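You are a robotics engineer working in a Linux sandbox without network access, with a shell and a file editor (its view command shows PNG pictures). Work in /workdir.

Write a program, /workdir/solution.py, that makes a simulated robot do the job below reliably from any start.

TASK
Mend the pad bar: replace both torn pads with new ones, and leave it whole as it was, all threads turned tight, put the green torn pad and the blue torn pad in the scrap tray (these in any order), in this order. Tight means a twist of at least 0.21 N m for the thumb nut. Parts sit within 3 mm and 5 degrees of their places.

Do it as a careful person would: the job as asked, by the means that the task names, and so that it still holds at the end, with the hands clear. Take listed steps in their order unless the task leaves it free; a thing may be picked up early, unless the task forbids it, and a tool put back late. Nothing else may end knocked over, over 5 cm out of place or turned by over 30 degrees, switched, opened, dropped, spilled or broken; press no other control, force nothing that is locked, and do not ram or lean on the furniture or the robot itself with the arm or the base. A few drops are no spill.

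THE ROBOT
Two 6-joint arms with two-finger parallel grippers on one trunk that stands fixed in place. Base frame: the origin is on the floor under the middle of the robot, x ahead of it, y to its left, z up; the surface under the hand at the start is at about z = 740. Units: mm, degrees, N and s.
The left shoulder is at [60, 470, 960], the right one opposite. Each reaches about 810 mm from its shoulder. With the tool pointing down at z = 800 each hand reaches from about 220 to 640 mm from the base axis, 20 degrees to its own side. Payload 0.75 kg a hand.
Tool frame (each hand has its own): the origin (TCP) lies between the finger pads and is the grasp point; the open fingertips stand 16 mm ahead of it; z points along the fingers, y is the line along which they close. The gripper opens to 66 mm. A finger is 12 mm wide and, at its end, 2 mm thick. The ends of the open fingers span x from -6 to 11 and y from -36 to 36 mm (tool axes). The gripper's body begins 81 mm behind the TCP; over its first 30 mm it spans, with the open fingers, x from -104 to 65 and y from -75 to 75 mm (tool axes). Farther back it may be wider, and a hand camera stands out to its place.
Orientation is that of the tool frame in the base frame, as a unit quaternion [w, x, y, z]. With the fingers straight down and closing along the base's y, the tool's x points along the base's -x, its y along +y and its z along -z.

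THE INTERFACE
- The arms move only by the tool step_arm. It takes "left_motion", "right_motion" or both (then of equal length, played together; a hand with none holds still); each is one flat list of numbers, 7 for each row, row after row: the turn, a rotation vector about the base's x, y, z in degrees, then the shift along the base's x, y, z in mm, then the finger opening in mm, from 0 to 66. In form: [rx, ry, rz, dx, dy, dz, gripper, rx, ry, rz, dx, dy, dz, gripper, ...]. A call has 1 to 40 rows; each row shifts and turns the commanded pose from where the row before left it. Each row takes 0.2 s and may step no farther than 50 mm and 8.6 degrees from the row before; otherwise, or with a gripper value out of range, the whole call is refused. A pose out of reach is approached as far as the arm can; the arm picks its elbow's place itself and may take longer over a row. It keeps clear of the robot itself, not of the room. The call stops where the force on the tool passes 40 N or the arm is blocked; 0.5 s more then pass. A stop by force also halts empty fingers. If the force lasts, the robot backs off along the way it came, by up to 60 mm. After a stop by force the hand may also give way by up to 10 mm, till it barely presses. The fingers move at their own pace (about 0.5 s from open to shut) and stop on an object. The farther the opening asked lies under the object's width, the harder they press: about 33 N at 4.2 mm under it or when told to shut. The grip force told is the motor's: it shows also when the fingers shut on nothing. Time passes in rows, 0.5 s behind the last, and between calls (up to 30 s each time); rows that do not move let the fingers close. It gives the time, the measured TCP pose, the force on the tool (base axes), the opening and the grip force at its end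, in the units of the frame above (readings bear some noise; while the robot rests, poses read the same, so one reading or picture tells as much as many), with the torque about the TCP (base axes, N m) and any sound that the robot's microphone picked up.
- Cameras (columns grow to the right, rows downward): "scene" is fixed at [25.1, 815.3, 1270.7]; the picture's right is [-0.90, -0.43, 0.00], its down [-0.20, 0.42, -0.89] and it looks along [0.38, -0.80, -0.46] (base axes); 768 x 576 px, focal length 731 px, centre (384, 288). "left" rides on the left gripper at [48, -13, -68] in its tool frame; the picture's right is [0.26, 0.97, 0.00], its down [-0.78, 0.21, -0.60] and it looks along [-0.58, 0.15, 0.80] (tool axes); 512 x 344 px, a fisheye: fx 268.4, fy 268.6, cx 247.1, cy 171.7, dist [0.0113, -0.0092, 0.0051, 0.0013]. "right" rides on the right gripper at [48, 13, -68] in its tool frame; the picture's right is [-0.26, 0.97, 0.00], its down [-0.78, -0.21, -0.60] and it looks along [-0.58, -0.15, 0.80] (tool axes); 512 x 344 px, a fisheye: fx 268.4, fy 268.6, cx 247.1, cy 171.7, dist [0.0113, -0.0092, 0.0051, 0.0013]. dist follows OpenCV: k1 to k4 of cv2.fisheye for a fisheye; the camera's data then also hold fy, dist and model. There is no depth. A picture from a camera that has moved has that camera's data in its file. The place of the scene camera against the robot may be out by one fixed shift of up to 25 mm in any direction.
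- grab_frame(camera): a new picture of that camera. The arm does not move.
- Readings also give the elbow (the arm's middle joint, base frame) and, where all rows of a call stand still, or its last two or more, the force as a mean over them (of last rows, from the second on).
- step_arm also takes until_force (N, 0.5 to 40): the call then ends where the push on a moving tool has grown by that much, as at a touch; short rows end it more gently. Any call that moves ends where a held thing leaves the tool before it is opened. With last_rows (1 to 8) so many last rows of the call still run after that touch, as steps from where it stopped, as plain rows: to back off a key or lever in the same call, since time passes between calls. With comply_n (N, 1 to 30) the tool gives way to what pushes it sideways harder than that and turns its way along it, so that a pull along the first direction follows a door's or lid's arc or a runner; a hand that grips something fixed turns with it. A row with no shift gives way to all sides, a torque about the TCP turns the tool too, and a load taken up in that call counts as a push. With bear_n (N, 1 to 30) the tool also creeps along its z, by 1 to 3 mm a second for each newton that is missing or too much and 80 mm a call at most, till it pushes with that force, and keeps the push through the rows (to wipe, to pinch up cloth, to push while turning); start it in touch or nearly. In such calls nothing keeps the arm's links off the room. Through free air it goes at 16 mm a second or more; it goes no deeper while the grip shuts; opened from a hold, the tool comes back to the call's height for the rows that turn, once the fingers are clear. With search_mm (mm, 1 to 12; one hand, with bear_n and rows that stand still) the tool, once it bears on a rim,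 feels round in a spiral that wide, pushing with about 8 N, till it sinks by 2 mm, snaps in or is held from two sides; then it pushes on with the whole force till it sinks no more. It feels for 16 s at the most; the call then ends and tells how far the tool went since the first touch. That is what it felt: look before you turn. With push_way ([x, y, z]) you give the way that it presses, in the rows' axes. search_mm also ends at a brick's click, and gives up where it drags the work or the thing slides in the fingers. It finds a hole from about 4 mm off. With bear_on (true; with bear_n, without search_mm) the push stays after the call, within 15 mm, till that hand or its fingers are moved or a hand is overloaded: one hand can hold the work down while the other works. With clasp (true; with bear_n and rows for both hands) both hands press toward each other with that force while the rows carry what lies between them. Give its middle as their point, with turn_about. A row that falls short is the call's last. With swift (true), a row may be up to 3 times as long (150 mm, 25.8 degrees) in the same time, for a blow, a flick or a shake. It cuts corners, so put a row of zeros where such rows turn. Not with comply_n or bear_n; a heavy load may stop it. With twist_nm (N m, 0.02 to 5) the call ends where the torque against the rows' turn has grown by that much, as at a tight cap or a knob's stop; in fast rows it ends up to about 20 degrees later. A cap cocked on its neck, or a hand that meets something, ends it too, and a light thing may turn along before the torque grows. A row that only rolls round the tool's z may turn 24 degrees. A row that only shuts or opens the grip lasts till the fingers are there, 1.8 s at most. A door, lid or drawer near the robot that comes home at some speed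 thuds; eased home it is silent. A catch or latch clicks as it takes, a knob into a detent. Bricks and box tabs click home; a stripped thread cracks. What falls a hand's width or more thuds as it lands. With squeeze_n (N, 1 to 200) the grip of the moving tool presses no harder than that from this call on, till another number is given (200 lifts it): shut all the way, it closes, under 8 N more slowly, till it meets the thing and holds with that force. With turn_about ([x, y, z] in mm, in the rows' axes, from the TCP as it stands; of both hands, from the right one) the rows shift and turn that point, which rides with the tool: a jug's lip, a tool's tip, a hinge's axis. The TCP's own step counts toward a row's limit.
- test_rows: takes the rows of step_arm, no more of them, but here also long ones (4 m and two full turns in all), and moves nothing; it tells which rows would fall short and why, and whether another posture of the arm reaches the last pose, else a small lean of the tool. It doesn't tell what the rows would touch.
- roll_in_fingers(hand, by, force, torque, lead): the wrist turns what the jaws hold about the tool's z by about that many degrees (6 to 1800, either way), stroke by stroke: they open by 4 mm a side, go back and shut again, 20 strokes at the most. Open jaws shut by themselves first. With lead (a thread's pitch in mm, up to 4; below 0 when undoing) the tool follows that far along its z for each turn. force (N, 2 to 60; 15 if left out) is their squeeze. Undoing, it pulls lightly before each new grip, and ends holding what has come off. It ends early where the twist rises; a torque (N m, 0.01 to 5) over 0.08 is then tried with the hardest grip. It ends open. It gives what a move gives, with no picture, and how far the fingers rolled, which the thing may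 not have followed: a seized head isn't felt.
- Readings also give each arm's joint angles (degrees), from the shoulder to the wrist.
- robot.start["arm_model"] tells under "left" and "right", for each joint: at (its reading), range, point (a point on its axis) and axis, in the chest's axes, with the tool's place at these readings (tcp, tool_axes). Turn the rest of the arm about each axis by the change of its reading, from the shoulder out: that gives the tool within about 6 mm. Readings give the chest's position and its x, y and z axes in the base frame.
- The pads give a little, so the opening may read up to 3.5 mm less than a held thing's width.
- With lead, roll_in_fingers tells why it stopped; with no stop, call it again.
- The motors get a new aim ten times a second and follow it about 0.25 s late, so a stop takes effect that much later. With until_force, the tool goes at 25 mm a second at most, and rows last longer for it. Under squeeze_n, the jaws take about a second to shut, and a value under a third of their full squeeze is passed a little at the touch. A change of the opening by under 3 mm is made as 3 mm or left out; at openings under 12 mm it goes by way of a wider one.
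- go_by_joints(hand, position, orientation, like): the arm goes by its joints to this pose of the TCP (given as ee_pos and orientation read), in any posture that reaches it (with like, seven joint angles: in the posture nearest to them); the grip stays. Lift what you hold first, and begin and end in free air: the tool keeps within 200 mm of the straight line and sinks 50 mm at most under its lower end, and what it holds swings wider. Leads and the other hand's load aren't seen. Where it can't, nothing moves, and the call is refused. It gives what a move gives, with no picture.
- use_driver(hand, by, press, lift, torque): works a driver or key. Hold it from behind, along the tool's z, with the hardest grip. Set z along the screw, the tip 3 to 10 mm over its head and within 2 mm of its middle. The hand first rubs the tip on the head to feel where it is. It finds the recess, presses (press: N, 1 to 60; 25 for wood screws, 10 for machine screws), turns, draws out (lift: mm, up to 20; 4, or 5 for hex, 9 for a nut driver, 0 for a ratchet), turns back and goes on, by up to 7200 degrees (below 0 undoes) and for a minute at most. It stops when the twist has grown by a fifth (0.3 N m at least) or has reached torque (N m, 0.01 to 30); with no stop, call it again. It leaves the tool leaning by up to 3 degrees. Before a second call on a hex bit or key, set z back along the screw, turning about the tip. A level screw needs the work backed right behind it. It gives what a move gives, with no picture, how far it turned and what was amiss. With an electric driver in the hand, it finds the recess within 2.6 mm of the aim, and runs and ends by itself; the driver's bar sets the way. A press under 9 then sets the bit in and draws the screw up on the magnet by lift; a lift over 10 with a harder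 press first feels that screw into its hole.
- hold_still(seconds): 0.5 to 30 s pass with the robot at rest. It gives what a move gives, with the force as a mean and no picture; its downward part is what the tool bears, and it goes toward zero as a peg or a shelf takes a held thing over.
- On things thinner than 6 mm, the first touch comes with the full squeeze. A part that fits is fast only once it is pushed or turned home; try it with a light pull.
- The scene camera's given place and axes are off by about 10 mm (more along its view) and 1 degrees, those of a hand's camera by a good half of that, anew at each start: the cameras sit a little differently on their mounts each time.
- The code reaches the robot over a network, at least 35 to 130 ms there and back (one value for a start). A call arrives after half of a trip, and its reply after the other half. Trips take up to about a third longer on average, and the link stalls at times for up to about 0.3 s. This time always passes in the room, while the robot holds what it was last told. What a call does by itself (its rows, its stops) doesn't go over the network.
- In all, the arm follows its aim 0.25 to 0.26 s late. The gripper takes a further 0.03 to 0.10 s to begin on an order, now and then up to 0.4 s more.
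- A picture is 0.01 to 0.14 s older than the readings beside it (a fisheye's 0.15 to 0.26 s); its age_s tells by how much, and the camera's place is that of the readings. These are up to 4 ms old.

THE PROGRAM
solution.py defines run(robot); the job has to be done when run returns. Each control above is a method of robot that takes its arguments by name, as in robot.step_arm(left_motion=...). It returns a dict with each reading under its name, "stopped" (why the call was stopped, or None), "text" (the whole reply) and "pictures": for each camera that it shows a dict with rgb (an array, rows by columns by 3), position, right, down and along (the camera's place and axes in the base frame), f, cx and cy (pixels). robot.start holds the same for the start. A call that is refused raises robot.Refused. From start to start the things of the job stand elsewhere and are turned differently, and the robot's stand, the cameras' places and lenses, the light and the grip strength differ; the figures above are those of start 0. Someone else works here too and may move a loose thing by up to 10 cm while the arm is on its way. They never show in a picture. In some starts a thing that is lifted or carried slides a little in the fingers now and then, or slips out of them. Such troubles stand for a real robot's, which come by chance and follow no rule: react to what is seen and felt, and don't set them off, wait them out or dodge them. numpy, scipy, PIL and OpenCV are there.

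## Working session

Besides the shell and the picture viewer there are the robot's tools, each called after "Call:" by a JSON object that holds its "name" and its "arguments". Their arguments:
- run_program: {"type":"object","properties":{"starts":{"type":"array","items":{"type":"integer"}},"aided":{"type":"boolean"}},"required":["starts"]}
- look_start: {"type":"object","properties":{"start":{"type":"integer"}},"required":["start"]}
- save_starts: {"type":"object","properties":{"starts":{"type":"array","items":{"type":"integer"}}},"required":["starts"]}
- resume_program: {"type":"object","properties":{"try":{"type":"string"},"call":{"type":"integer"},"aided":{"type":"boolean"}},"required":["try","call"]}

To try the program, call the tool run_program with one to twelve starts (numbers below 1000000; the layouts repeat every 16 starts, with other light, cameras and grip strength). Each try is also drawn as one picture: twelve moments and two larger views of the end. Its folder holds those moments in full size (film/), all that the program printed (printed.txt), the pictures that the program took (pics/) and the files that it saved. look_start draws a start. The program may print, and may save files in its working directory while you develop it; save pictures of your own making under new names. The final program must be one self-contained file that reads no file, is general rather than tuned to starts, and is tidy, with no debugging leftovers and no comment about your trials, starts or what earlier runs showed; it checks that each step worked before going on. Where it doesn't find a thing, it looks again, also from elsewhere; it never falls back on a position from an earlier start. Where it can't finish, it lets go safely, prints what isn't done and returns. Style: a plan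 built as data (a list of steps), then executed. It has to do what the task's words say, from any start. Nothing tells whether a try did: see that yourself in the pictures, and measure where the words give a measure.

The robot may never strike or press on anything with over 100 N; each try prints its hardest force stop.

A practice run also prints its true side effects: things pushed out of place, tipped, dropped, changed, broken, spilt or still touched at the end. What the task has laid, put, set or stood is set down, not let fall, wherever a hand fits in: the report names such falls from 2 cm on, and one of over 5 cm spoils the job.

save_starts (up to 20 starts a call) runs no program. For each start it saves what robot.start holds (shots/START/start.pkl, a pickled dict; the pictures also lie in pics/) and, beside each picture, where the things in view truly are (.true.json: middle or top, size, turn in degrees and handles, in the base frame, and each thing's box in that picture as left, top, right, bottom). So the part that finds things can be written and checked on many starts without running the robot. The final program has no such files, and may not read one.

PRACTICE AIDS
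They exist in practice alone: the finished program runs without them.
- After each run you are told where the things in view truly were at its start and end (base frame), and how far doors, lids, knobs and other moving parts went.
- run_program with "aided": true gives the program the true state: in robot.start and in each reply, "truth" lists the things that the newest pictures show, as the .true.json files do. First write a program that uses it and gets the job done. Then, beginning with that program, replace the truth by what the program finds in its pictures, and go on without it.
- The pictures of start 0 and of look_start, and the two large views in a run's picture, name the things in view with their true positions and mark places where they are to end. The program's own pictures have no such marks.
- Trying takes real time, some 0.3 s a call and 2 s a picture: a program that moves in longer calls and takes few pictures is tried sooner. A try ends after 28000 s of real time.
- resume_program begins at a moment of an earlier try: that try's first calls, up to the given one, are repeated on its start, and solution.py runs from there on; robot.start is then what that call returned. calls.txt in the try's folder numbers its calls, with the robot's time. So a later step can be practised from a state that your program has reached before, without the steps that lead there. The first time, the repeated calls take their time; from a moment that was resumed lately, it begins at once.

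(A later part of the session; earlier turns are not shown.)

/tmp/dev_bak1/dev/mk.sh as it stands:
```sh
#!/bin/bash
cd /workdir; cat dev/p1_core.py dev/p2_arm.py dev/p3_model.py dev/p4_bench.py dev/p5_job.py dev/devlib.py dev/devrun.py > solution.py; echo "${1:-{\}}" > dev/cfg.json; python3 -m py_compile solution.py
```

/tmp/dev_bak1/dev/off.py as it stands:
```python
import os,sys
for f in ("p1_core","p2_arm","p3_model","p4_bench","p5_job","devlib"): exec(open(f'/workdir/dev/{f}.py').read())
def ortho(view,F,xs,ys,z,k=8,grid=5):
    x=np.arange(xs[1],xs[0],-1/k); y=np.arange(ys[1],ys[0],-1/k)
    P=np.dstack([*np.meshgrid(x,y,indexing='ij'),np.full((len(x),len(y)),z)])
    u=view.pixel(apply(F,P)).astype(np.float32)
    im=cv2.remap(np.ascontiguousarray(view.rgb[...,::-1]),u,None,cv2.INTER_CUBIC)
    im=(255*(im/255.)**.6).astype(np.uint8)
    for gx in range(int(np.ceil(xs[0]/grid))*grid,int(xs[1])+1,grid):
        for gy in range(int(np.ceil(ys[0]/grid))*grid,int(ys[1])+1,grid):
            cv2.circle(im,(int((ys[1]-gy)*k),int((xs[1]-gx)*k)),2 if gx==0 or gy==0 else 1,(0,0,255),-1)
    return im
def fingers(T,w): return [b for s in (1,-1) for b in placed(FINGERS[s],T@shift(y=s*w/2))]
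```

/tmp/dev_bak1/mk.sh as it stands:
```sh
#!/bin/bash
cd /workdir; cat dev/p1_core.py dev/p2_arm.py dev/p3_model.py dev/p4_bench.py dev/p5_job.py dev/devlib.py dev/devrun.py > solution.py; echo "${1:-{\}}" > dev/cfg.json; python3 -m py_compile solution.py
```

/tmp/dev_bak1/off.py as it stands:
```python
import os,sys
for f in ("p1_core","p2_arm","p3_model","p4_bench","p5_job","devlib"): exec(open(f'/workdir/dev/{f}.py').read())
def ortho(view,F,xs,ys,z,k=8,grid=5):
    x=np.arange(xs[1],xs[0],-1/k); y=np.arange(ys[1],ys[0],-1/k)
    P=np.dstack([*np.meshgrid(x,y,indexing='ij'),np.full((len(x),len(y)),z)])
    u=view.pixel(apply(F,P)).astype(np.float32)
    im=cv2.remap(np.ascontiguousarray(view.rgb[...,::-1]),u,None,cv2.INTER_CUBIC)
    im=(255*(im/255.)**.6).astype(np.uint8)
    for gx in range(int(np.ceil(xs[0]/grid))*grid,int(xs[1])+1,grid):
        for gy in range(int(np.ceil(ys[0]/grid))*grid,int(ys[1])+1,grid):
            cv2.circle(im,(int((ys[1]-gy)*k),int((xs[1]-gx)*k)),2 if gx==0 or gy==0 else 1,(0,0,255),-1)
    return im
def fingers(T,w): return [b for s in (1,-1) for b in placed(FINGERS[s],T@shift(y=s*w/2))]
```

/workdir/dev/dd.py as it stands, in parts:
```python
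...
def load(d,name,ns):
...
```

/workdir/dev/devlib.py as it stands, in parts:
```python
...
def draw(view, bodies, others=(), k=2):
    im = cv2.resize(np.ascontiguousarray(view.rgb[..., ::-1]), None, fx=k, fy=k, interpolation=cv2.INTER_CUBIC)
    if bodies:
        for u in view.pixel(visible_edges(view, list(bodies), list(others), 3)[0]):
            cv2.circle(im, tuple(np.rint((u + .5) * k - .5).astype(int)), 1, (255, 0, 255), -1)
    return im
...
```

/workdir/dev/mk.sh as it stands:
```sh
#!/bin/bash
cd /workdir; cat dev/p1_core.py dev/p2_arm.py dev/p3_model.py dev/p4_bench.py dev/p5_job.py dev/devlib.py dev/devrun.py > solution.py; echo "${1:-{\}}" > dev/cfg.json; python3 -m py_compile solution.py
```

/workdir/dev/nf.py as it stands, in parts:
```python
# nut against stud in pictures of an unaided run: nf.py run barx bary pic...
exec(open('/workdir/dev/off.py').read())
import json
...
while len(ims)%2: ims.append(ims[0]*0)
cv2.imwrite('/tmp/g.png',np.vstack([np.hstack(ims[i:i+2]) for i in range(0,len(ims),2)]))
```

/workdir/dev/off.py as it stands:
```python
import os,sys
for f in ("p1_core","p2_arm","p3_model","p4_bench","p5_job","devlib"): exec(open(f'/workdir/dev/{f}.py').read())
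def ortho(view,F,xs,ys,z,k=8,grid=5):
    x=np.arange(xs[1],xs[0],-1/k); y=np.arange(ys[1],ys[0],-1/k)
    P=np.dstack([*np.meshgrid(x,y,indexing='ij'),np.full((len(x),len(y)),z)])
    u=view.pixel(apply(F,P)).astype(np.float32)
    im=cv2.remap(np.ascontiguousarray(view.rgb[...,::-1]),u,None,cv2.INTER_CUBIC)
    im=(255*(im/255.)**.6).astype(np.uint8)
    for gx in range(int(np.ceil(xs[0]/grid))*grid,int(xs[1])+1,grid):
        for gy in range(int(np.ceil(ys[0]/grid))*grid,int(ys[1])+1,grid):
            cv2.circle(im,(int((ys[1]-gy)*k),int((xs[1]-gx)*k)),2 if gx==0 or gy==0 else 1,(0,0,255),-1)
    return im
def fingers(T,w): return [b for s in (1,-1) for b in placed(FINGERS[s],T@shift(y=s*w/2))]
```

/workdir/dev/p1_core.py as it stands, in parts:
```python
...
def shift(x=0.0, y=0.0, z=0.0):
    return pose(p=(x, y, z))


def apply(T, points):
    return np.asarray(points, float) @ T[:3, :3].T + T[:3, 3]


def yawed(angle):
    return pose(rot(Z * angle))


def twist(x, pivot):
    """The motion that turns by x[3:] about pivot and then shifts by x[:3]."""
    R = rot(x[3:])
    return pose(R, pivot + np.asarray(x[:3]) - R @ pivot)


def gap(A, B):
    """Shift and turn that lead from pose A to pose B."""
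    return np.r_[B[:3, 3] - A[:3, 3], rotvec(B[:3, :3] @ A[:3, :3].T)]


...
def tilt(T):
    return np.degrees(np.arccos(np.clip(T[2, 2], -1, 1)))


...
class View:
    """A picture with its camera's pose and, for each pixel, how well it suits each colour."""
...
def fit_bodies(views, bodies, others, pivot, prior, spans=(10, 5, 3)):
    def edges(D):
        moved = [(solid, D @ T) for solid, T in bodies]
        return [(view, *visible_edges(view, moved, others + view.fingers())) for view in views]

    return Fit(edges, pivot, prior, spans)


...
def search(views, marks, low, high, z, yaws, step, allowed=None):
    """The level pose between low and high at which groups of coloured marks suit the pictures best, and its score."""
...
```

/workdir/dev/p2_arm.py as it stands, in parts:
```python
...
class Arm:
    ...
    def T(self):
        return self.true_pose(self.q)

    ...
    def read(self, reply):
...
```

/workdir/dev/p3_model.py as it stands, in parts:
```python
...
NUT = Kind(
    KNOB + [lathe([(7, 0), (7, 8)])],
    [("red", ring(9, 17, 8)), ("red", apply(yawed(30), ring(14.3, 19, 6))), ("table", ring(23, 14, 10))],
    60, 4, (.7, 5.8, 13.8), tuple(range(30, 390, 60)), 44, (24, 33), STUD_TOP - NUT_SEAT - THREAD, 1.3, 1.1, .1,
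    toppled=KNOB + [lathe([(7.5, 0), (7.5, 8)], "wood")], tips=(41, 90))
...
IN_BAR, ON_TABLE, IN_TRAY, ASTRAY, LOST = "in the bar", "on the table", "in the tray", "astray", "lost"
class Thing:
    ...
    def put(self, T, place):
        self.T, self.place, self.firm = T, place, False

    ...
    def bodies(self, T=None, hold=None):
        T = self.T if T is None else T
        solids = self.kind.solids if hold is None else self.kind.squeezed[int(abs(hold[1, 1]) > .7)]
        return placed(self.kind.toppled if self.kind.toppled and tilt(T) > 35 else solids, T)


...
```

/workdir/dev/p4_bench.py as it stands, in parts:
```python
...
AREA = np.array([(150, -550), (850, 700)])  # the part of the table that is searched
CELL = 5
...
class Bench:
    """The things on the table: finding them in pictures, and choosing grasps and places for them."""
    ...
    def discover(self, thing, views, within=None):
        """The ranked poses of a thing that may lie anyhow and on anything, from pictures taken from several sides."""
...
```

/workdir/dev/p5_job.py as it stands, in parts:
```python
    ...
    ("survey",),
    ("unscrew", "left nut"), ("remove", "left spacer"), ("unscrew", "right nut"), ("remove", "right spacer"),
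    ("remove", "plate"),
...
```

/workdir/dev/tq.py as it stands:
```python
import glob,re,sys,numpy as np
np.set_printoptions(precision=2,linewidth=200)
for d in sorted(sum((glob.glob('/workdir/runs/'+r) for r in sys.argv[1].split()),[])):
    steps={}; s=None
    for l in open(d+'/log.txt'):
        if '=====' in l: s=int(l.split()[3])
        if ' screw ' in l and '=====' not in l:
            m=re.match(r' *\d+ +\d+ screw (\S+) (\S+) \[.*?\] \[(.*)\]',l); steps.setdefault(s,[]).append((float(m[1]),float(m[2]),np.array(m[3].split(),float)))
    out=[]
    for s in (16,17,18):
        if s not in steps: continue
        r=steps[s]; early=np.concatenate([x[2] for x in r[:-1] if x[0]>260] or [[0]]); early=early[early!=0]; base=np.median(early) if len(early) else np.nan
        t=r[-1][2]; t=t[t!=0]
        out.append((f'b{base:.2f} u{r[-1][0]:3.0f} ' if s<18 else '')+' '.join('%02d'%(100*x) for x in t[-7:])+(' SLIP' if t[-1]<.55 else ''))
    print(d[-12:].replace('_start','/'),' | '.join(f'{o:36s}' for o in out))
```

```bash
cd /workdir; cat > /tmp/t1.py <<'E'
exec(open('/workdir/dev/off.py').read())
import json
class A: load=None; shoulder=np.array([60,-470,960.])
b=Bench([A()]); th=b.things; B=shift(485,200,740)
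for n,t in th.items():
    if t.seat is not None and not n.startswith('torn') and t.kind is not NUT: t.put(B@t.seat,IN_BAR)
th['tray'].put(shift(560,-125,740)@yawed(90),ON_TABLE); th['leaflet'].put(shift(690+19,264,740),ON_TABLE)
b.floor=np.ones((AREA[1]-AREA[0])//CELL,np.uint8); View.fingers=lambda s:[]; View.held=lambda s:[]; View.update=lambda s:s
views=[]; ims=[]
for name in('750_right','753_right','756_right'):
    d=json.load(open(f'/workdir/runs/056_start163/pics/{name}.json')); d['rgb']=cv2.imread(f'/workdir/runs/056_start163/pics/{name}.png')[...,::-1].copy(); v=View(d)
    best=None; T0=v.T.copy(); rng=np.random.default_rng(0); marks=th['tray'].bodies()+th['bar'].bodies()
    for k in range(40):
        v.T=(twist(rng.normal(size=6)*[15,15,8,2,2,3],T0[:3,3]) if k else np.eye(4))@T0
        try: f=fit_bodies([v],marks,[],v.T[:3,3],[15,15,15,4,4,4],(30,20,10,5,3,3))
        except Exception: continue
        if best is None or f.found>best[0].found: best=f,inv(f.D)@v.T
    f,v.T=best; print(f.found,f.share,gap(T0,v.T)); views.append(v)
t=th['right nut']; t.put(shift(474,-160,745),ASTRAY)
b.note=lambda w,t,s,f: f.found*f.share**2>25 and print(w,round(s),f.found,round(f.share,2))
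r=b.discover(t,views,25); print([(m,apply(T,Z*10),tilt(T)) for m,T in r])
cv2.imwrite('/tmp/g.png',np.hstack([draw(v,t.bodies(r[0][1])+marks,k=1) for v in views]))
E
python3 /tmp/t1.py | tail -20
```

```text
107 0.781021897810219 [ -2.63  -6.6  -10.94  -1.08   0.55  -4.11]
95 0.4973821989528796 [ 0.54 -2.65 -8.14 -2.17  0.87 -4.37]
159 0.7832512315270936 [ 4.33  1.07 -6.71 -2.5   1.79 -4.25]
  guess 105 99 0.61
  guess 94 97 0.6
  guess 107 96 0.6
  guess 90 92 0.55
[(36.97222222222223, array([ 474.8 , -163.57,  754.69]), np.float64(89.17121774880408))]
```

View /tmp/g.png

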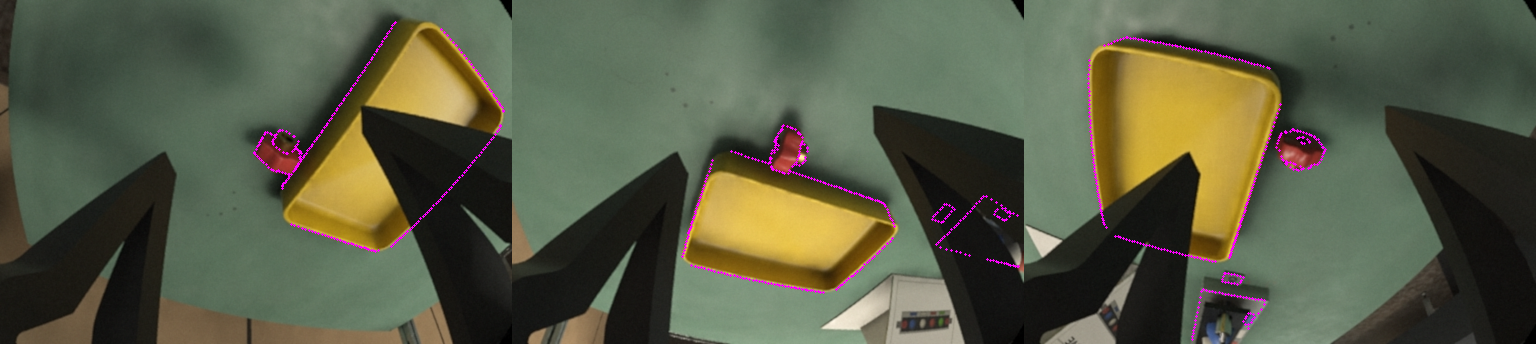

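```bash
cd /workdir; dev/mk.sh '{"yaw":1,"last":20}'
```

```text
(no output)
```

Call:
{"name": "run_program", "arguments": {"starts": [170,163,162,168,161,173,186,184,179,202], "aided": true}}

```text
start 170: the program ran to its end; ended at 1898 s after 1303 calls; force stops 0; side effects: none; picture: runs/057_start170/film.png
truly, at the start (base frame, mm): silicone pad middle [448.0, -95.0, 763.0], turned 129.0 degrees; silicone pad middle [535.0, 182.0, 783.0], turned -90.0 degrees; silicone pad middle [535.0, 118.0, 783.0], turned -90.0 degrees; silicone pad middle [470.0, -235.0, 763.0], turned -51.0 degrees; clamp plate middle [535.0, 150.0, 776.0], turned -90.0 degrees; steel spacer middle [535.0, 292.0, 792.0], turned -90.0 degrees; steel spacer middle [535.0, 8.0, 792.0], turned -90.0 degrees; thumb nut middle [535.0, 292.0, 813.0], turned -90.0 degrees; thumb nut middle [535.0, 8.0, 813.0], turned -90.0 degrees; torn pad middle [535.0, 246.0, 783.0], turned -90.0 degrees; torn pad middle [535.0, 54.0, 783.0], turned -90.0 degrees; scrap tray top [610.0, -175.0, 744.0], turned -90.0 degrees; scrap tray middle [610.0, -175.0, 755.0], turned -90.0 degrees
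truly, at the end (base frame, mm): silicone pad middle [536.0, 246.0, 783.0], turned 90.0 degrees; silicone pad middle [535.0, 182.0, 783.0], turned -90.0 degrees; silicone pad middle [535.0, 118.0, 783.0], turned -90.0 degrees; silicone pad middle [535.0, 54.0, 783.0], turned 0.0 degrees; clamp plate middle [534.0, 151.0, 776.0], turned -90.0 degrees; steel spacer middle [535.0, 291.0, 792.0], turned -121.0 degrees; steel spacer middle [535.0, 8.0, 792.0], turned -88.0 degrees; thumb nut middle [535.0, 292.0, 813.0], turned 41.0 degrees; thumb nut middle [535.0, 8.0, 813.0], turned -105.0 degrees; scrap tray top [610.0, -175.0, 744.0], turned -90.0 degrees; scrap tray middle [610.0, -175.0, 755.0], turned -90.0 degrees; pad bar leaflet middle [832.0, 147.0, 873.0], turned -92.0 degrees
steps 20 real 1602 s cpu 83 MB 298

start 163: the program ran to its end; ended at 1594 s after 1107 calls; force stops 0; side effects: none; picture: runs/057_start163/film.png
truly, at the start (base frame, mm): silicone pad middle [418.0, -76.0, 763.0], turned -32.0 degrees; silicone pad middle [485.0, 232.0, 783.0], turned -90.0 degrees; silicone pad middle [485.0, 168.0, 783.0], turned -90.0 degrees; silicone pad middle [440.0, -233.0, 763.0], turned 130.0 degrees; clamp plate middle [485.0, 200.0, 776.0], turned -90.0 degrees; steel spacer middle [485.0, 342.0, 792.0], turned -90.0 degrees; steel spacer middle [485.0, 58.0, 792.0], turned -90.0 degrees; thumb nut middle [485.0, 342.0, 813.0], turned -90.0 degrees; thumb nut middle [485.0, 58.0, 813.0], turned -90.0 degrees; torn pad middle [485.0, 296.0, 783.0], turned -90.0 degrees; torn pad middle [485.0, 104.0, 783.0], turned -90.0 degrees; scrap tray top [560.0, -125.0, 744.0], turned -90.0 degrees; pad bar leaflet middle [690.0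, 264.0, 873.0], turned -88.0 degrees; scrap tray middle [560.0, -125.0, 755.0], turned -90.0 degrees
truly, at the end (base frame, mm): silicone pad middle [486.0, 295.0, 783.0], turned 90.0 degrees; silicone pad middle [485.0, 232.0, 783.0], turned -90.0 degrees; silicone pad middle [485.0, 168.0, 783.0], turned -90.0 degrees; silicone pad middle [486.0, 104.0, 783.0], turned 90.0 degrees; clamp plate middle [485.0, 200.0, 776.0], turned -90.0 degrees; steel spacer middle [486.0, 342.0, 792.0], turned -150.0 degrees; steel spacer middle [485.0, 58.0, 792.0], turned -94.0 degrees; thumb nut middle [485.0, 342.0, 813.0], turned -109.0 degrees; thumb nut middle [485.0, 58.0, 813.0], turned -165.0 degrees; torn pad middle [458.0, 596.0, 763.0], turned -60.0 degrees; torn pad middle [414.0, 490.0, 763.0], turned -105.0 degrees; scrap tray top [560.0, -125.0, 744.0], turned -90.0 degrees; scrap tray middle [560.0, -125.0, 755.0], turned -90.0 degrees; pad bar leaflet middle [690.0, 264.0, 873.0], turned -88.0 degrees
steps 20 real 1326 s cpu 74 MB 305

start 162: the program ran to its end; ended at 1383 s after 974 calls; force stops 0; side effects: none; picture: runs/057_start162/film.png
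truly, at the start (base frame, mm): silicone pad middle [377.0, 39.0, 763.0], turned -57.0 degrees; silicone pad middle [485.0, 82.0, 783.0], turned -90.0 degrees; silicone pad middle [485.0, 18.0, 783.0], turned -90.0 degrees; silicone pad middle [315.0, -82.0, 763.0], turned -107.0 degrees; clamp plate middle [485.0, 50.0, 776.0], turned -90.0 degrees; steel spacer middle [485.0, 192.0, 792.0], turned -90.0 degrees; steel spacer middle [485.0, -92.0, 792.0], turned -90.0 degrees; thumb nut middle [485.0, 192.0, 813.0], turned -90.0 degrees; thumb nut middle [485.0, -92.0, 813.0], turned -90.0 degrees; torn pad middle [485.0, 146.0, 783.0], turned -90.0 degrees; torn pad middle [485.0, -46.0, 783.0], turned -90.0 degrees; scrap tray top [452.0, -359.0, 744.0], turned -96.0 degrees; scrap tray middle [452.0, -359.0, 755.0], turned -96.0 degrees; pad bar leaflet middle [678.0, 56.0, 873.0], turned -80.0 degrees
truly, at the end (base frame, mm): silicone pad middle [486.0, 145.0, 783.0], turned -90.0 degrees; silicone pad middle [485.0, 82.0, 783.0], turned -90.0 degrees; silicone pad middle [485.0, 18.0, 783.0], turned -90.0 degrees; silicone pad middle [486.0, -46.0, 783.0], turned 0.0 degrees; clamp plate middle [485.0, 49.0, 776.0], turned -90.0 degrees; steel spacer middle [485.0, 193.0, 792.0], turned -93.0 degrees; steel spacer middle [485.0, -92.0, 792.0], turned -58.0 degrees; thumb nut middle [485.0, 192.0, 813.0], turned 74.0 degrees; thumb nut middle [485.0, -92.0, 813.0], turned 71.0 degrees; torn pad middle [588.0, 440.0, 763.0], turned -90.0 degrees; torn pad middle [558.0, -219.0, 763.0], turned -120.0 degrees; scrap tray top [452.0, -359.0, 744.0], turned -96.0 degrees; pad bar leaflet middle [678.0, 56.0, 873.0], turned -80.0 degrees; scrap tray middle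 [452.0, -359.0, 755.0], turned -96.0 degrees
fit plate: the left arm stopped: the held thing left the tool
screw left nut: the left arm stopped: the held thing left the tool
steps 20 real 1180 s cpu 90 MB 306

start 168: the program ran to its end; ended at 1681 s after 1123 calls; force stops 0; side effects: none; picture: runs/057_start168/film.png
truly, at the start (base frame, mm): silicone pad middle [401.0, 183.0, 763.0], turned 43.0 degrees; silicone pad middle [535.0, 232.0, 783.0], turned -90.0 degrees; silicone pad middle [535.0, 168.0, 783.0], turned -90.0 degrees; silicone pad middle [476.0, -139.0, 763.0], turned 162.0 degrees; clamp plate middle [535.0, 200.0, 776.0], turned -90.0 degrees; steel spacer middle [535.0, 342.0, 792.0], turned -90.0 degrees; steel spacer middle [535.0, 58.0, 792.0], turned -90.0 degrees; thumb nut middle [535.0, 342.0, 813.0], turned -90.0 degrees; thumb nut middle [535.0, 58.0, 813.0], turned -90.0 degrees; torn pad middle [535.0, 296.0, 783.0], turned -90.0 degrees; torn pad middle [535.0, 104.0, 783.0], turned -90.0 degrees; scrap tray top [610.0, -125.0, 744.0], turned -90.0 degrees; pad bar leaflet middle [725.0, 254.0, 873.0], turned -85.0 degrees
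truly, at the end (base frame, mm): silicone pad middle [536.0, 295.0, 783.0], turned 0.0 degrees; silicone pad middle [535.0, 232.0, 783.0], turned -90.0 degrees; silicone pad middle [535.0, 168.0, 783.0], turned -90.0 degrees; silicone pad middle [535.0, 104.0, 783.0], turned 180.0 degrees; clamp plate middle [535.0, 200.0, 776.0], turned -90.0 degrees; steel spacer middle [535.0, 342.0, 792.0], turned -151.0 degrees; steel spacer middle [535.0, 58.0, 792.0], turned -92.0 degrees; thumb nut middle [535.0, 342.0, 813.0], turned 2.0 degrees; thumb nut middle [535.0, 58.0, 813.0], turned -106.0 degrees; torn pad middle [531.0, 445.0, 763.0], turned -90.0 degrees; torn pad middle [343.0, 102.0, 763.0], turned -90.0 degrees; scrap tray top [610.0, -125.0, 744.0], turned -90.0 degrees; scrap tray middle [610.0, -125.0, 755.0], turned -90.0 degrees; pad bar leaflet middle [725.0, 254.0, 873.0], turned -85.0 degrees
fit plate: the plate does not sit right
steps 20 real 1393 s cpu 75 MB 305

start 161: the program ran to its end; ended at 1229 s after 870 calls; force stops 0; side effects: none; picture: runs/057_start161/film.png
truly, at the start (base frame, mm): silicone pad middle [594.0, 130.0, 763.0], turned 72.0 degrees; silicone pad middle [485.0, 232.0, 783.0], turned -90.0 degrees; silicone pad middle [485.0, 168.0, 783.0], turned -90.0 degrees; silicone pad middle [407.0, 136.0, 763.0], turned 85.0 degrees; clamp plate middle [485.0, 200.0, 776.0], turned -90.0 degrees; steel spacer middle [485.0, 342.0, 792.0], turned -90.0 degrees; steel spacer middle [485.0, 58.0, 792.0], turned -90.0 degrees; thumb nut middle [485.0, 342.0, 813.0], turned -90.0 degrees; thumb nut middle [485.0, 58.0, 813.0], turned -90.0 degrees; torn pad middle [485.0, 296.0, 783.0], turned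 -90.0 degrees; torn pad middle [485.0, 104.0, 783.0], turned -90.0 degrees; scrap tray top [422.0, -204.0, 744.0], turned -149.0 degrees; scrap tray middle [422.0, -204.0, 755.0], turned -149.0 degrees; pad bar leaflet middle [771.0, 298.0, 873.0], turned -93.0 degrees
truly, at the end (base frame, mm): silicone pad middle [486.0, 296.0, 783.0], turned 0.0 degrees; silicone pad middle [485.0, 232.0, 783.0], turned -90.0 degrees; silicone pad middle [485.0, 168.0, 783.0], turned -90.0 degrees; silicone pad middle [485.0, 104.0, 783.0], turned 0.0 degrees; clamp plate middle [485.0, 200.0, 776.0], turned -90.0 degrees; steel spacer middle [485.0, 342.0, 792.0], turned -121.0 degrees; steel spacer middle [485.0, 59.0, 792.0], turned 58.0 degrees; thumb nut middle [485.0, 342.0, 813.0], turned -49.0 degrees; thumb nut middle [485.0, 58.0, 813.0], turned 13.0 degrees; torn pad middle [495.0, 451.0, 763.0], turned -90.0 degrees; torn pad middle [539.0, 601.0, 763.0], turned -75.0 degrees; scrap tray middle [422.0, -204.0, 755.0], turned -149.0 degrees; pad bar leaflet middle [771.0, 298.0, 873.0], turned -93.0 degrees
steps 20 real 1043 s cpu 69 MB 306

start 173: the program ran to its end; ended at 1738 s after 1168 calls; force stops 0; side effects: none; picture: runs/057_start173/film.png
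truly, at the start (base frame, mm): silicone pad middle [591.0, -150.0, 763.0], turned 9.0 degrees; silicone pad middle [485.0, 132.0, 783.0], turned -90.0 degrees; silicone pad middle [485.0, 68.0, 783.0], turned -90.0 degrees; silicone pad middle [367.0, 29.0, 763.0], turned 52.0 degrees; clamp plate middle [485.0, 100.0, 776.0], turned -90.0 degrees; steel spacer middle [485.0, 242.0, 792.0], turned -90.0 degrees; steel spacer middle [485.0, -42.0, 792.0], turned -90.0 degrees; thumb nut middle [485.0, 242.0, 813.0], turned -90.0 degrees; thumb nut middle [485.0, -42.0, 813.0], turned -90.0 degrees; torn pad middle [485.0, 196.0, 783.0], turned -90.0 degrees; torn pad middle [485.0, 4.0, 783.0], turned -90.0 degrees; scrap tray top [445.0, -329.0, 744.0], turned 136.0 degrees; scrap tray middle [445.0, -329.0, 755.0], turned 136.0 degrees
truly, at the end (base frame, mm): silicone pad middle [486.0, 195.0, 783.0], turned 0.0 degrees; silicone pad middle [485.0, 132.0, 783.0], turned -90.0 degrees; silicone pad middle [485.0, 68.0, 783.0], turned -90.0 degrees; silicone pad middle [484.0, 4.0, 783.0], turned 90.0 degrees; clamp plate middle [485.0, 99.0, 776.0], turned -90.0 degrees; steel spacer middle [486.0, 242.0, 792.0], turned -120.0 degrees; steel spacer middle [484.0, -42.0, 792.0], turned -1.0 degrees; thumb nut middle [485.0, 242.0, 813.0], turned -73.0 degrees; thumb nut middle [485.0, -42.0, 813.0], turned -75.0 degrees; torn pad middle [468.0, 463.0, 763.0], turned -75.0 degrees; torn pad middle [542.0, -239.0, 763.0], turned -105.0 degrees; scrap tray top [445.0, -329.0, 744.0], turned 136.0 degrees; pad bar leaflet middle [769.0, 3.0, 873.0], turned -88.0 degrees; scrap tray middle [445.0, -329.0, 755.0], turned 136.0 degrees
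steps 20 real 1434 s cpu 82 MB 297

start 186: the program ran to its end; ended at 1719 s after 1164 calls; force stops 0; side effects: none; picture: runs/057_start186/film.png
truly, at the start (base frame, mm): silicone pad middle [448.0, -95.0, 763.0], turned 129.0 degrees; silicone pad middle [535.0, 182.0, 783.0], turned -90.0 degrees; silicone pad middle [535.0, 118.0, 783.0], turned -90.0 degrees; silicone pad middle [470.0, -235.0, 763.0], turned -51.0 degrees; clamp plate middle [535.0, 150.0, 776.0], turned -90.0 degrees; steel spacer middle [535.0, 292.0, 792.0], turned -90.0 degrees; steel spacer middle [535.0, 8.0, 792.0], turned -90.0 degrees; thumb nut middle [535.0, 292.0, 813.0], turned -90.0 degrees; thumb nut middle [535.0, 8.0, 813.0], turned -90.0 degrees; torn pad middle [535.0, 246.0, 783.0], turned -90.0 degrees; torn pad middle [535.0, 54.0, 783.0], turned -90.0 degrees; scrap tray top [610.0, -175.0, 744.0], turned -90.0 degrees
truly, at the end (base frame, mm): silicone pad middle [535.0, 118.0, 783.0], turned -90.0 degrees; silicone pad middle [535.0, 54.0, 783.0], turned 0.0 degrees; clamp plate middle [534.0, 151.0, 776.0], turned -90.0 degrees; steel spacer middle [535.0, 9.0, 792.0], turned 120.0 degrees; thumb nut middle [535.0, 292.0, 813.0], turned -14.0 degrees; thumb nut middle [535.0, 8.0, 813.0], turned 73.0 degrees; torn pad middle [372.0, 456.0, 763.0], turned -105.0 degrees; scrap tray top [610.0, -175.0, 744.0], turned -90.0 degrees; scrap tray middle [610.0, -175.0, 755.0], turned -90.0 degrees; pad bar leaflet middle [832.0, 147.0, 873.0], turned -92.0 degrees
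steps 20 real 1454 s cpu 79 MB 298

start 184: the program ran to its end; ended at 1668 s after 1145 calls; force stops 0; side effects: none; picture: runs/057_start184/film.png
truly, at the start (base frame, mm): silicone pad middle [401.0, 183.0, 763.0], turned 43.0 degrees; silicone pad middle [535.0, 232.0, 783.0], turned -90.0 degrees; silicone pad middle [535.0, 168.0, 783.0], turned -90.0 degrees; silicone pad middle [476.0, -139.0, 763.0], turned 162.0 degrees; clamp plate middle [535.0, 200.0, 776.0], turned -90.0 degrees; steel spacer middle [535.0, 342.0, 792.0], turned -90.0 degrees; steel spacer middle [535.0, 58.0, 792.0], turned -90.0 degrees; thumb nut middle [535.0, 342.0, 813.0], turned -90.0 degrees; thumb nut middle [535.0, 58.0, 813.0], turned -90.0 degrees; torn pad middle [535.0, 296.0, 783.0], turned -90.0 degrees; torn pad middle [535.0, 104.0, 783.0], turned -90.0 degrees; scrap tray top [610.0, -125.0, 744.0], turned -90.0 degrees; pad bar leaflet middle [725.0, 254.0, 873.0], turned -85.0 degrees; scrap tray middle [610.0, -125.0, 755.0], turned -90.0 degrees
truly, at the end (base frame, mm): silicone pad middle [535.0, 296.0, 783.0], turned 0.0 degrees; silicone pad middle [535.0, 232.0, 783.0], turned -90.0 degrees; silicone pad middle [535.0, 168.0, 783.0], turned -90.0 degrees; silicone pad middle [535.0, 104.0, 783.0], turned 180.0 degrees; clamp plate middle [534.0, 201.0, 776.0], turned -90.0 degrees; steel spacer middle [535.0, 342.0, 792.0], turned -151.0 degrees; steel spacer middle [534.0, 58.0, 792.0], turned -91.0 degrees; thumb nut middle [535.0, 342.0, 813.0], turned -60.0 degrees; thumb nut middle [535.0, 58.0, 813.0], turned -104.0 degrees; torn pad middle [530.0, 446.0, 763.0], turned -90.0 degrees; torn pad middle [343.0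, 104.0, 763.0], turned -90.0 degrees; scrap tray middle [610.0, -125.0, 755.0], turned -90.0 degrees; pad bar leaflet middle [725.0, 254.0, 873.0], turned -85.0 degrees
steps 20 real 1377 s cpu 80 MB 297

start 179: the program ran to its end; ended at 1645 s after 1113 calls; force stops 0; side effects: none; picture: runs/057_start179/film.png
truly, at the start (base frame, mm): silicone pad middle [418.0, -76.0, 763.0], turned -32.0 degrees; silicone pad middle [485.0, 232.0, 783.0], turned -90.0 degrees; silicone pad middle [485.0, 168.0, 783.0], turned -90.0 degrees; silicone pad middle [440.0, -233.0, 763.0], turned 130.0 degrees; clamp plate middle [485.0, 200.0, 776.0], turned -90.0 degrees; steel spacer middle [485.0, 342.0, 792.0], turned -90.0 degrees; steel spacer middle [485.0, 58.0, 792.0], turned -90.0 degrees; thumb nut middle [485.0, 342.0, 813.0], turned -90.0 degrees; thumb nut middle [485.0, 58.0, 813.0], turned -90.0 degrees; torn pad middle [485.0, 296.0, 783.0], turned -90.0 degrees; torn pad middle [485.0, 104.0, 783.0], turned -90.0 degrees; scrap tray top [560.0, -125.0, 744.0], turned -90.0 degrees; scrap tray middle [560.0, -125.0, 755.0], turned -90.0 degrees; pad bar leaflet middle [690.0, 265.0, 873.0], turned -88.0 degrees
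truly, at the end (base frame, mm): silicone pad middle [485.0, 296.0, 783.0], turned 90.0 degrees; silicone pad middle [485.0, 232.0, 783.0], turned -90.0 degrees; silicone pad middle [485.0, 168.0, 783.0], turned -90.0 degrees; silicone pad middle [485.0, 104.0, 783.0], turned 90.0 degrees; clamp plate middle [484.0, 200.0, 776.0], turned -90.0 degrees; steel spacer middle [485.0, 343.0, 792.0], turned -152.0 degrees; steel spacer middle [485.0, 58.0, 792.0], turned -92.0 degrees; thumb nut middle [485.0, 342.0, 813.0], turned -76.0 degrees; thumb nut middle [485.0, 58.0, 813.0], turned -105.0 degrees; torn pad middle [457.0, 595.0, 763.0], turned -75.0 degrees; torn pad middle [415.0, 490.0, 763.0], turned -105.0 degrees; scrap tray middle [560.0, -125.0, 755.0], turned -90.0 degrees; pad bar leaflet middle [690.0, 265.0, 873.0], turned -88.0 degrees
fit plate: the plate does not sit right
steps 20 real 1358 s cpu 76 MB 305

start 202: the program ran to its end; ended at 1899 s after 1335 calls; force stops 0; side effects: none; picture: runs/057_start202/film.png
truly, at the start (base frame, mm): silicone pad middle [448.0, -95.0, 763.0], turned 129.0 degrees; silicone pad middle [535.0, 182.0, 783.0], turned -90.0 degrees; silicone pad middle [535.0, 118.0, 783.0], turned -90.0 degrees; silicone pad middle [470.0, -235.0, 763.0], turned -51.0 degrees; clamp plate middle [535.0, 150.0, 776.0], turned -90.0 degrees; steel spacer middle [535.0, 292.0, 792.0], turned -90.0 degrees; steel spacer middle [535.0, 8.0, 792.0], turned -90.0 degrees; thumb nut middle [535.0, 292.0, 813.0], turned -90.0 degrees; thumb nut middle [535.0, 8.0, 813.0], turned -90.0 degrees; torn pad middle [535.0, 246.0, 783.0], turned -90.0 degrees; torn pad middle [535.0, 54.0, 783.0], turned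 -90.0 degrees; scrap tray top [610.0, -175.0, 744.0], turned -90.0 degrees; scrap tray middle [610.0, -175.0, 755.0], turned -90.0 degrees
truly, at the end (base frame, mm): silicone pad middle [535.0, 245.0, 783.0], turned 90.0 degrees; silicone pad middle [535.0, 182.0, 783.0], turned -90.0 degrees; silicone pad middle [535.0, 118.0, 783.0], turned -90.0 degrees; silicone pad middle [534.0, 54.0, 783.0], turned 0.0 degrees; clamp plate middle [535.0, 150.0, 776.0], turned -90.0 degrees; steel spacer middle [536.0, 291.0, 792.0], turned -151.0 degrees; steel spacer middle [535.0, 8.0, 792.0], turned -84.0 degrees; thumb nut middle [535.0, 292.0, 813.0], turned 36.0 degrees; thumb nut middle [535.0, 8.0, 813.0], turned -106.0 degrees; torn pad middle [385.0, 456.0, 763.0], turned -105.0 degrees; scrap tray top [610.0, -175.0, 744.0], turned -90.0 degrees; scrap tray middle [610.0, -175.0, 755.0], turned -90.0 degrees; pad bar leaflet middle [832.0, 147.0, 873.0], turned -92.0 degrees
steps 20 real 1606 s cpu 91 MB 297
```

```bash
cd /workdir; python3 dev/tq.py '057*'; cat > dev/ls.py <<'E'
# rise of the hand between pinch and any later moment of the stroke, while the nut is not yet caught
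import glob,re,sys,numpy as np
np.set_printoptions(precision=1,suppress=True,linewidth=220)
arr=lambda l:np.array(re.search(r'\[([^\]]*)\]',l)[1].split(),float)
for f in sorted(glob.glob(f'/workdir/runs/{sys.argv[1]}*/log.txt')):
    S={}; 
    for l in open(f):
        if '=====' in l: s=int(l.split()[3])
        if ' pinched ' in l: S.setdefault(s,[]).append([arr(l)])
        if ' turned ' in l: S[s][-1].append(arr(l))
    for s in (3,14):
        R=[np.array(r) for r in S.get(s,[]) if len(r)>1]; R=R[:8] if s==14 else R[-8:]
        print(f.split('/')[-2][-3:],s,len(S[s]),'pinch z',np.array([r[0,2] for r in R]),'rise',np.array([(r[1:,2]-r[0,2]).max() for r in R]),'lat %.1f'%max(np.hypot(*r[:,:2].T).max() for r in R))
E
python3 dev/ls.py 057; for r in 170 202 186; do grep "=====\|YAW" runs/057_start$r/log.txt | awk '/=====/{printf "\n%s: ",$4} /YAW/{printf "%s ",$4}' | tail -4; done
```

```text
057/161 b0.16 u 13 61                        | b0.18 u117 51 66                     | 53 67                               
057/162 b0.12 u 39 43 52 66                  | b0.18 u115 65                        | 42 34 69                            
057/163 b0.15 u  0 56                        | b0.12 u145 64                        | 53 71                               
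057/168 b0.15 u 58 33 51 65                  | b0.09 u138 48 65                     | 50 62                               
057/170 b0.13 u  0 70                        | b0.01 u 57 59                        | 66                                  
057/173 b0.15 u 45 54 39 55                  | b0.11 u148 57                        | 50 48 70                            
057/179 b0.15 u 60 73                        | b0.12 u148 67                        | 67                                  
057/184 b0.14 u 48 21 68                     | b0.09 u152 56                        | 39 59                               
057/186 b0.14 u 57 61                        | b0.04 u 77 35 59                     | 75                                  
057/202 b0.13 u  0 55                        | b0.03 u  0 46 56                     | 50 69                               
161 3 8 pinch z [-3.2 -2.3 -1.   2.3 -1.4 -1.8 -0.1 -2.8] rise [0.6 1.  1.3 1.1 1.1 1.2 1.2 5. ] lat 2.3
161 14 6 pinch z [-1.2 -5.6  1.   1.9  1.8  3.7] rise [ 0.1 -0.   0.2  0.3  0.  -0. ] lat 1.9
162 3 8 pinch z [ 0.5  0.6  0.9  3.1 -0.5  0.5  0.3  1.4] rise [1.  0.5 0.8 1.1 0.9 1.  0.9 1.8] lat 1.4
162 14 6 pinch z [-0.1  0.3  1.   1.9  1.1  0.9] rise [-0.1 -0.   0.2  0.3 -0.  -0.1] lat 1.3
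163 3 37 pinch z [1.  0.3 0.2 1.1 1.1 1.6 1.4 0.8] rise [0.1 0.  0.5 0.2 0.4 0.1 0.3 0. ] lat 1.5
163 14 27 pinch z [1.5 1.1 0.9 1.2 0.2 1.3 0.4 0.9] rise [-0.4  0.2 -0.4 -0.1  0.1 -0.1 -0.   0. ] lat 1.1
168 3 37 pinch z [2.9 3.3 2.8 2.3 0.5 1.2 1.8 2.1] rise [-0.2 -0.2 -0.1 -0.2 -0.3 -0.2  0.1 -0. ] lat 2.0
168 14 27 pinch z [ 2.5  1.1  0.2  0.4  0.4 -0.1  0.5 -0.5] rise [-1.2 -0.2  0.1 -0.3 -0.3 -0.2 -0.1 -0.1] lat 1.6
170 3 37 pinch z [2.2 2.3 1.5 4.  1.4 0.9 1.4 1.6] rise [0.6 0.6 0.4 0.4 0.7 0.8 0.4 0.4] lat 1.3
170 14 27 pinch z [-0.   0.8  1.7  1.9 -0.4  0.6  2.1 -0.3] rise [-1.4  0.2  0.  -0.1 -0.1  0.3  0.   0.4] lat 1.4
173 3 36 pinch z [ 2.2 -1.2  2.2  1.2  2.1  2.6  0.9  1.4] rise [-0.3 -0.  -0.2 -0.2 -0.3 -0.4 -0.2  0. ] lat 1.9
173 14 27 pinch z [ 1.8 -0.6  0.8 -1.7  2.2  0.3 -2.  -1.2] rise [-0.5 -0.1 -0.2 -0.1 -0.1 -0.1 -0.2 -0.3] lat 2.4
179 3 37 pinch z [ 1.1  0.5  0.3  1.   0.6  0.5 -0.2 -0.3] rise [0.5 0.3 0.2 0.3 0.1 0.  0.5 0.5] lat 1.7
179 14 27 pinch z [-0.9  1.5  1.1  1.6  1.8  2.   0.9  1.3] rise [-0.  -0.   0.2 -0.  -0.1 -0.1  0.2 -0. ] lat 1.1
184 3 37 pinch z [ 3.5  3.2  2.9  0.2 -1.  -0.2  2.5  2.3] rise [-0.5 -0.2 -0.  -0.  -0.1 -0.3 -0.4 -0.1] lat 2.1
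184 14 27 pinch z [ 3.7  0.3 -0.9  0.3 -0.2 -1.  -0.2 -1.3] rise [-4.2 -0.2  0.1 -0.4 -0.2  0.1 -0.1 -0.1] lat 1.3
186 3 37 pinch z [ 2.4  1.8  2.4  3.1 -2.1  2.2  1.5  1.2] rise [1.  0.9 1.  0.4 0.8 0.6 0.7 1. ] lat 1.5
186 14 27 pinch z [-0.3 -1.   2.   1.7  2.2  2.6  2.4 -2.2] rise [-0.2  0.   0.1  0.1  0.1 -0.2 -0.1  0. ] lat 2.2
202 3 37 pinch z [2.7 2.7 2.6 2.3 2.3 2.5 2.2 2. ] rise [0.4 0.3 0.5 0.6 0.6 0.6 0.5 1. ] lat 1.3
202 14 27 pinch z [ 2.9  1.7  2.3  1.2  0.8  1.2 -0.1  0.7] rise [-2.  -0.2  0.   0.1  0.1  0.2  0.1  0. ] lat 1.7
16: 136.00 -162.00 54.00 41.00 
17: 39.00 -23.00 -84.00 -105.00 -105.00 -105.00 -105.00 
18: 41.00 41.00 
19: -105.00 -105.00 -105.00 -105.00 -105.00 -105.00 -105.00 16: 134.00 -165.00 40.00 36.00 
17: 40.00 -21.00 -81.00 -106.00 -106.00 -106.00 -106.00 -106.00 
18: 36.00 36.00 
19: -106.00 -106.00 -106.00 -106.00 16: -162.00 -4.00 -14.00 
17: -135.00 165.00 104.00 73.00 73.00 73.00 
18: -14.00 -14.00 
19: 73.00 73.00 73.00 73.00 
```

```bash
cd /workdir; grep -B8 -A14 "TROUBLE" runs/057_start162/log.txt | grep -v "localise\|refit" | tail -22 | cut -c1-150; for r in 168 179; do echo; grep -B12 -A8 "TROUBLE" runs/057_start$r/log.txt | cut -c1-170; done
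```

```text
 402   680       guess plate 0.00 713 0.89 [ 0.92 -0.44  2.16 -0.22  0.26 -0.99]
--
 909  1308 screw 0 29.20 [-0.87  0.07 17.76] [0.67]
 909  1308 YAW 42.00 hand 173
 912  1311 pinched [-0.69 -1.09 -0.74]
 913  1312    turned [-0.6  -4.22 -0.54]
 914  1313    turned [-0.93 -5.74 -0.53]
 915  1314    turned [-1.4  -7.3  -0.43]
 916  1315    turned [ -5.73 -11.12  -0.6 ]
 917  1316    turned [-15.1  -14.22  -0.77]
 918  1318 TROUBLE the left arm stopped: the held thing left the tool
 925  1327 seat left nut [-0.82 -0.09 -0.23] 1.17
 929  1335 pinched [-0.13  1.19 -1.75]
 930  1336    turned [ 2.54  4.69 -1.46]
 930  1336 screw 0 29.10 [ 2.95  5.25 17.14] [0.71]
 930  1336 YAW 74.00 hand 146
 934  1341 pinched [-1.07  0.21 -1.74]
 935  1342    turned [-0.82  1.62 -1.9 ]
 936  1343    turned [-0.66  1.88 -1.91]
 937  1344    turned [-0.41  2.05 -1.91]
 937  1344 screw 0 29.10 [-0.35  2.75 16.69] [0.42 0.34 0.69]
 937  1344 YAW 74.00 hand 177

 523   888     localise left 242 0.87 [ 0.3   0.48 -0.09 -0.33  0.19 -0.22]
 530   899     refit plate 0.00 356 0.81 [ 0.11 -0.09  0.26  0.58  0.72  0.07]
 530   899 hold plate [-0.04  0.05 -0.26  0.71  0.59 -0.07]
 530   899     flex bar 0.00 233 0.86 [-0.08 -0.18  0.28 -0.18 -0.15 -0.2 ]
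 530   899 insert plate [ 0.06 -0.29 46.88] [-0.46 -0.35 34.82] [-0.47 -0.04 34.49 -0.01  0.07  0.33]
 533   902     refit plate 0.00 295 0.86 [0.05 0.4  0.28 1.21 0.62 0.1 ]
 533   902 hold plate [ 0.5   0.01 -0.29  0.59  1.23 -0.09]
 533   902     flex bar 0.00 258 0.86 [ 0.4  -0.39  1.    0.19 -0.29 -0.11]
 533   902 insert plate [ 0.06 -0.29 46.88] [ 0.72 -0.03  1.39] [ 0.24  0.96  0.36  0.38 -0.23  0.14]
 538   908     localise left 221 0.94 [-0.34 -0.14  1.16  0.29 -0.45 -0.06]
 538   908     refit plate 0.00 303 0.95 [ 0.42  1.19  0.71  0.54  1.5  -0.18]
 538   908 seat plate [0.29 1.24 0.71] 1.59
 538   908 TROUBLE the plate does not sit right
 545   918     localise left 318 0.92 [0.23 0.52 0.68 0.15 0.21 0.18]
 545   918     refit plate 0.00 256 0.83 [-0.2  -0.78 -0.8  -0.45 -1.    0.01]
 545   918 seat plate [ 0.18  0.42 -0.1 ] 0.50
 545   918 ===== 11 fit left spacer
 548   924     localise left 0 0.00 [0. 0. 0. 0. 0. 0.]
 548   924     find left spacer 0.75 41 0.87 [ 0.26  0.53 -0.22  0.    0.   -0.14]
 548   924       guess left spacer 0.00 38 0.81 [ 0.39  0.31 -1.11 -0.07  0.    3.21]
 548   924       guess left spacer 90.00 19 0.47 [-0.77  1.54  0.87 -0.    0.04 12.02]

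 528   883     localise left 205 0.84 [-0.76  1.55 -0.86 -0.92 -0.15  0.15]
 532   888     refit plate 0.00 390 0.86 [0.14 0.52 0.28 0.02 0.38 0.03]
 532   888 hold plate [ 0.53  0.1  -0.27  0.38  0.02 -0.03]
 532   888     flex bar 0.00 210 0.79 [-0.1  -0.35 -0.44 -0.3   0.03  0.02]
 532   888 insert plate [-0.38 -0.3  47.96] [-0.8  -0.35 35.86] [-0.73  0.03 36.36  0.35  0.06  0.04]
 535   892     refit plate 0.00 339 0.92 [0.14 0.87 0.37 0.17 0.53 0.04]
 535   892 hold plate [ 0.89  0.09 -0.37  0.53  0.17 -0.04]
 535   892     flex bar 0.00 278 0.91 [ 0.02  0.    0.76 -0.11 -0.39 -0.08]
 535   892 insert plate [-0.38 -0.3  47.96] [-0.34 -0.32  0.2 ] [-0.53  0.01 -0.43  0.28  0.63  0.07]
 540   897     localise left 236 0.95 [-0.7   0.27  0.92  0.05 -0.16 -0.02]
 540   897     refit plate 0.00 299 0.90 [-1.03  0.31 -0.41  0.08  1.42  0.03]
 540   897 seat plate [-1.15  0.32 -0.41] 1.42
 540   897 TROUBLE the plate does not sit right
 547   907     localise left 319 0.96 [-0.11  0.2   0.26 -0.12  0.14  0.05]
 547   907     refit plate 0.00 266 0.91 [ 0.68 -0.62 -0.28 -0.07 -0.69 -0.01]
 547   907 seat plate [-0.41 -0.31 -0.69] 0.73
 547   907 ===== 11 fit left spacer
 550   912     localise left 17 0.68 [ 0.24  1.03 -0.15  0.19 -0.12  0.06]
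 550   912     find left spacer 0.74 32 0.86 [ 0.47 -0.59 -0.17  0.    0.01 -0.28]
 550   912       guess left spacer 0.00 35 0.92 [ 0.9   0.19 -2.19 -0.07  0.16  9.  ]
 550   912       guess left spacer 90.00 21 0.55 [-0.29  1.08  0.37 -0.    0.02 -2.31]
```

```bash
cd /workdir; awk '/=====/{p=($4>=16)} p' runs/057_start162/log.txt | grep -v "localise\|refit\|turned" | cut -c1-150 | tail -42; sed -n '/^ 89[0-9]\|^ 90[0-9]\|^ 91[0-9]/p' runs/057_start162/log.txt | grep turned
```

```text
 831  1205 seat left nut [-0.11  0.04 -1.29] 0.61
 831  1205 ===== 17 screw right nut
 837  1222 seat right nut [-0.73  0.31 -1.72] 0.72
 841  1230 pinched [-0.61 -0.2   0.17]
 854  1240 screw 528.84 29.80 [-0.11 -0.49 18.74] [0.14 0.16 0.19 0.19 0.18 0.21 0.16 0.19 0.18 0.17 0.17 0.24]
 857  1245 pinched [-0.5  -0.24  0.65]
 872  1258 screw 228.84 29.80 [-0.19 -0.88 19.49] [0.17 0.19 0.21 0.24 0.22 0.22 0.22 0.24 0.27 0.26 0.29 0.33]
 872  1258 YAW 134.00 hand -17
 875  1264 pinched [-0.1  -0.14  0.8 ]
 885  1272 screw 154.84 28.90 [-1.46  1.57 19.43] [0.34 0.35 0.35 0.38 0.4  0.45 0.42 0.31 0.43 0.48]
 885  1272 YAW 74.00 hand -151
 888  1275 pinched [-0.56 -0.23  1.26]
 889  1276 screw 134.84 29.20 [-1.53 -0.05 20.02] [0.64]
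 889  1276 YAW 71.00 hand -96
 893  1281 pinched [-1.49 -0.62 -1.09]
 894  1282 screw 114.84 29.20 [-3.43  0.09 17.77] [0.65]
 894  1282 YAW 71.00 hand -96
 899  1286 seat right nut [-0.62  0.01 -1.15] 0.59
 899  1286 ===== 18 screw left nut
 904  1300 seat left nut [-0.54  0.4  -0.88] 0.51
 908  1307 pinched [-0.7   0.23 -0.85]
 909  1308 screw 0 29.20 [-0.87  0.07 17.76] [0.67]
 909  1308 YAW 42.00 hand 173
 912  1311 pinched [-0.69 -1.09 -0.74]
 918  1318 TROUBLE the left arm stopped: the held thing left the tool
 925  1327 seat left nut [-0.82 -0.09 -0.23] 1.17
 929  1335 pinched [-0.13  1.19 -1.75]
 930  1336 screw 0 29.10 [ 2.95  5.25 17.14] [0.71]
 930  1336 YAW 74.00 hand 146
 934  1341 pinched [-1.07  0.21 -1.74]
 937  1344 screw 0 29.10 [-0.35  2.75 16.69] [0.42 0.34 0.69]
 937  1344 YAW 74.00 hand 177
 942  1348 seat left nut [-0.85  0.11 -0.78] 0.51
 942  1348 ===== 19 screw right nut
 948  1365 seat right nut [-0.66 -0.08 -1.02] 0.40
 952  1373 pinched [-0.22 -0.11  0.84]
 953  1374 screw 0 29.20 [-0.56  0.21 19.43] [0.66]
 953  1374 YAW 71.00 hand -97
 956  1377 pinched [ 0.3  -0.14  3.25]
 957  1378 screw 0 29.10 [-1.05  0.08 21.95] [0.65]
 957  1378 YAW 71.00 hand -95
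 962  1382 seat right nut [-0.74  0.04 -1.86] 0.23
 894  1282    turned [-2.73 -0.02 -0.89]
 909  1308    turned [-0.97 -0.62 -0.84]
 913  1312    turned [-0.6  -4.22 -0.54]
 914  1313    turned [-0.93 -5.74 -0.53]
 915  1314    turned [-1.4  -7.3  -0.43]
 916  1315    turned [ -5.73 -11.12  -0.6 ]
 917  1316    turned [-15.1  -14.22  -0.77]
```

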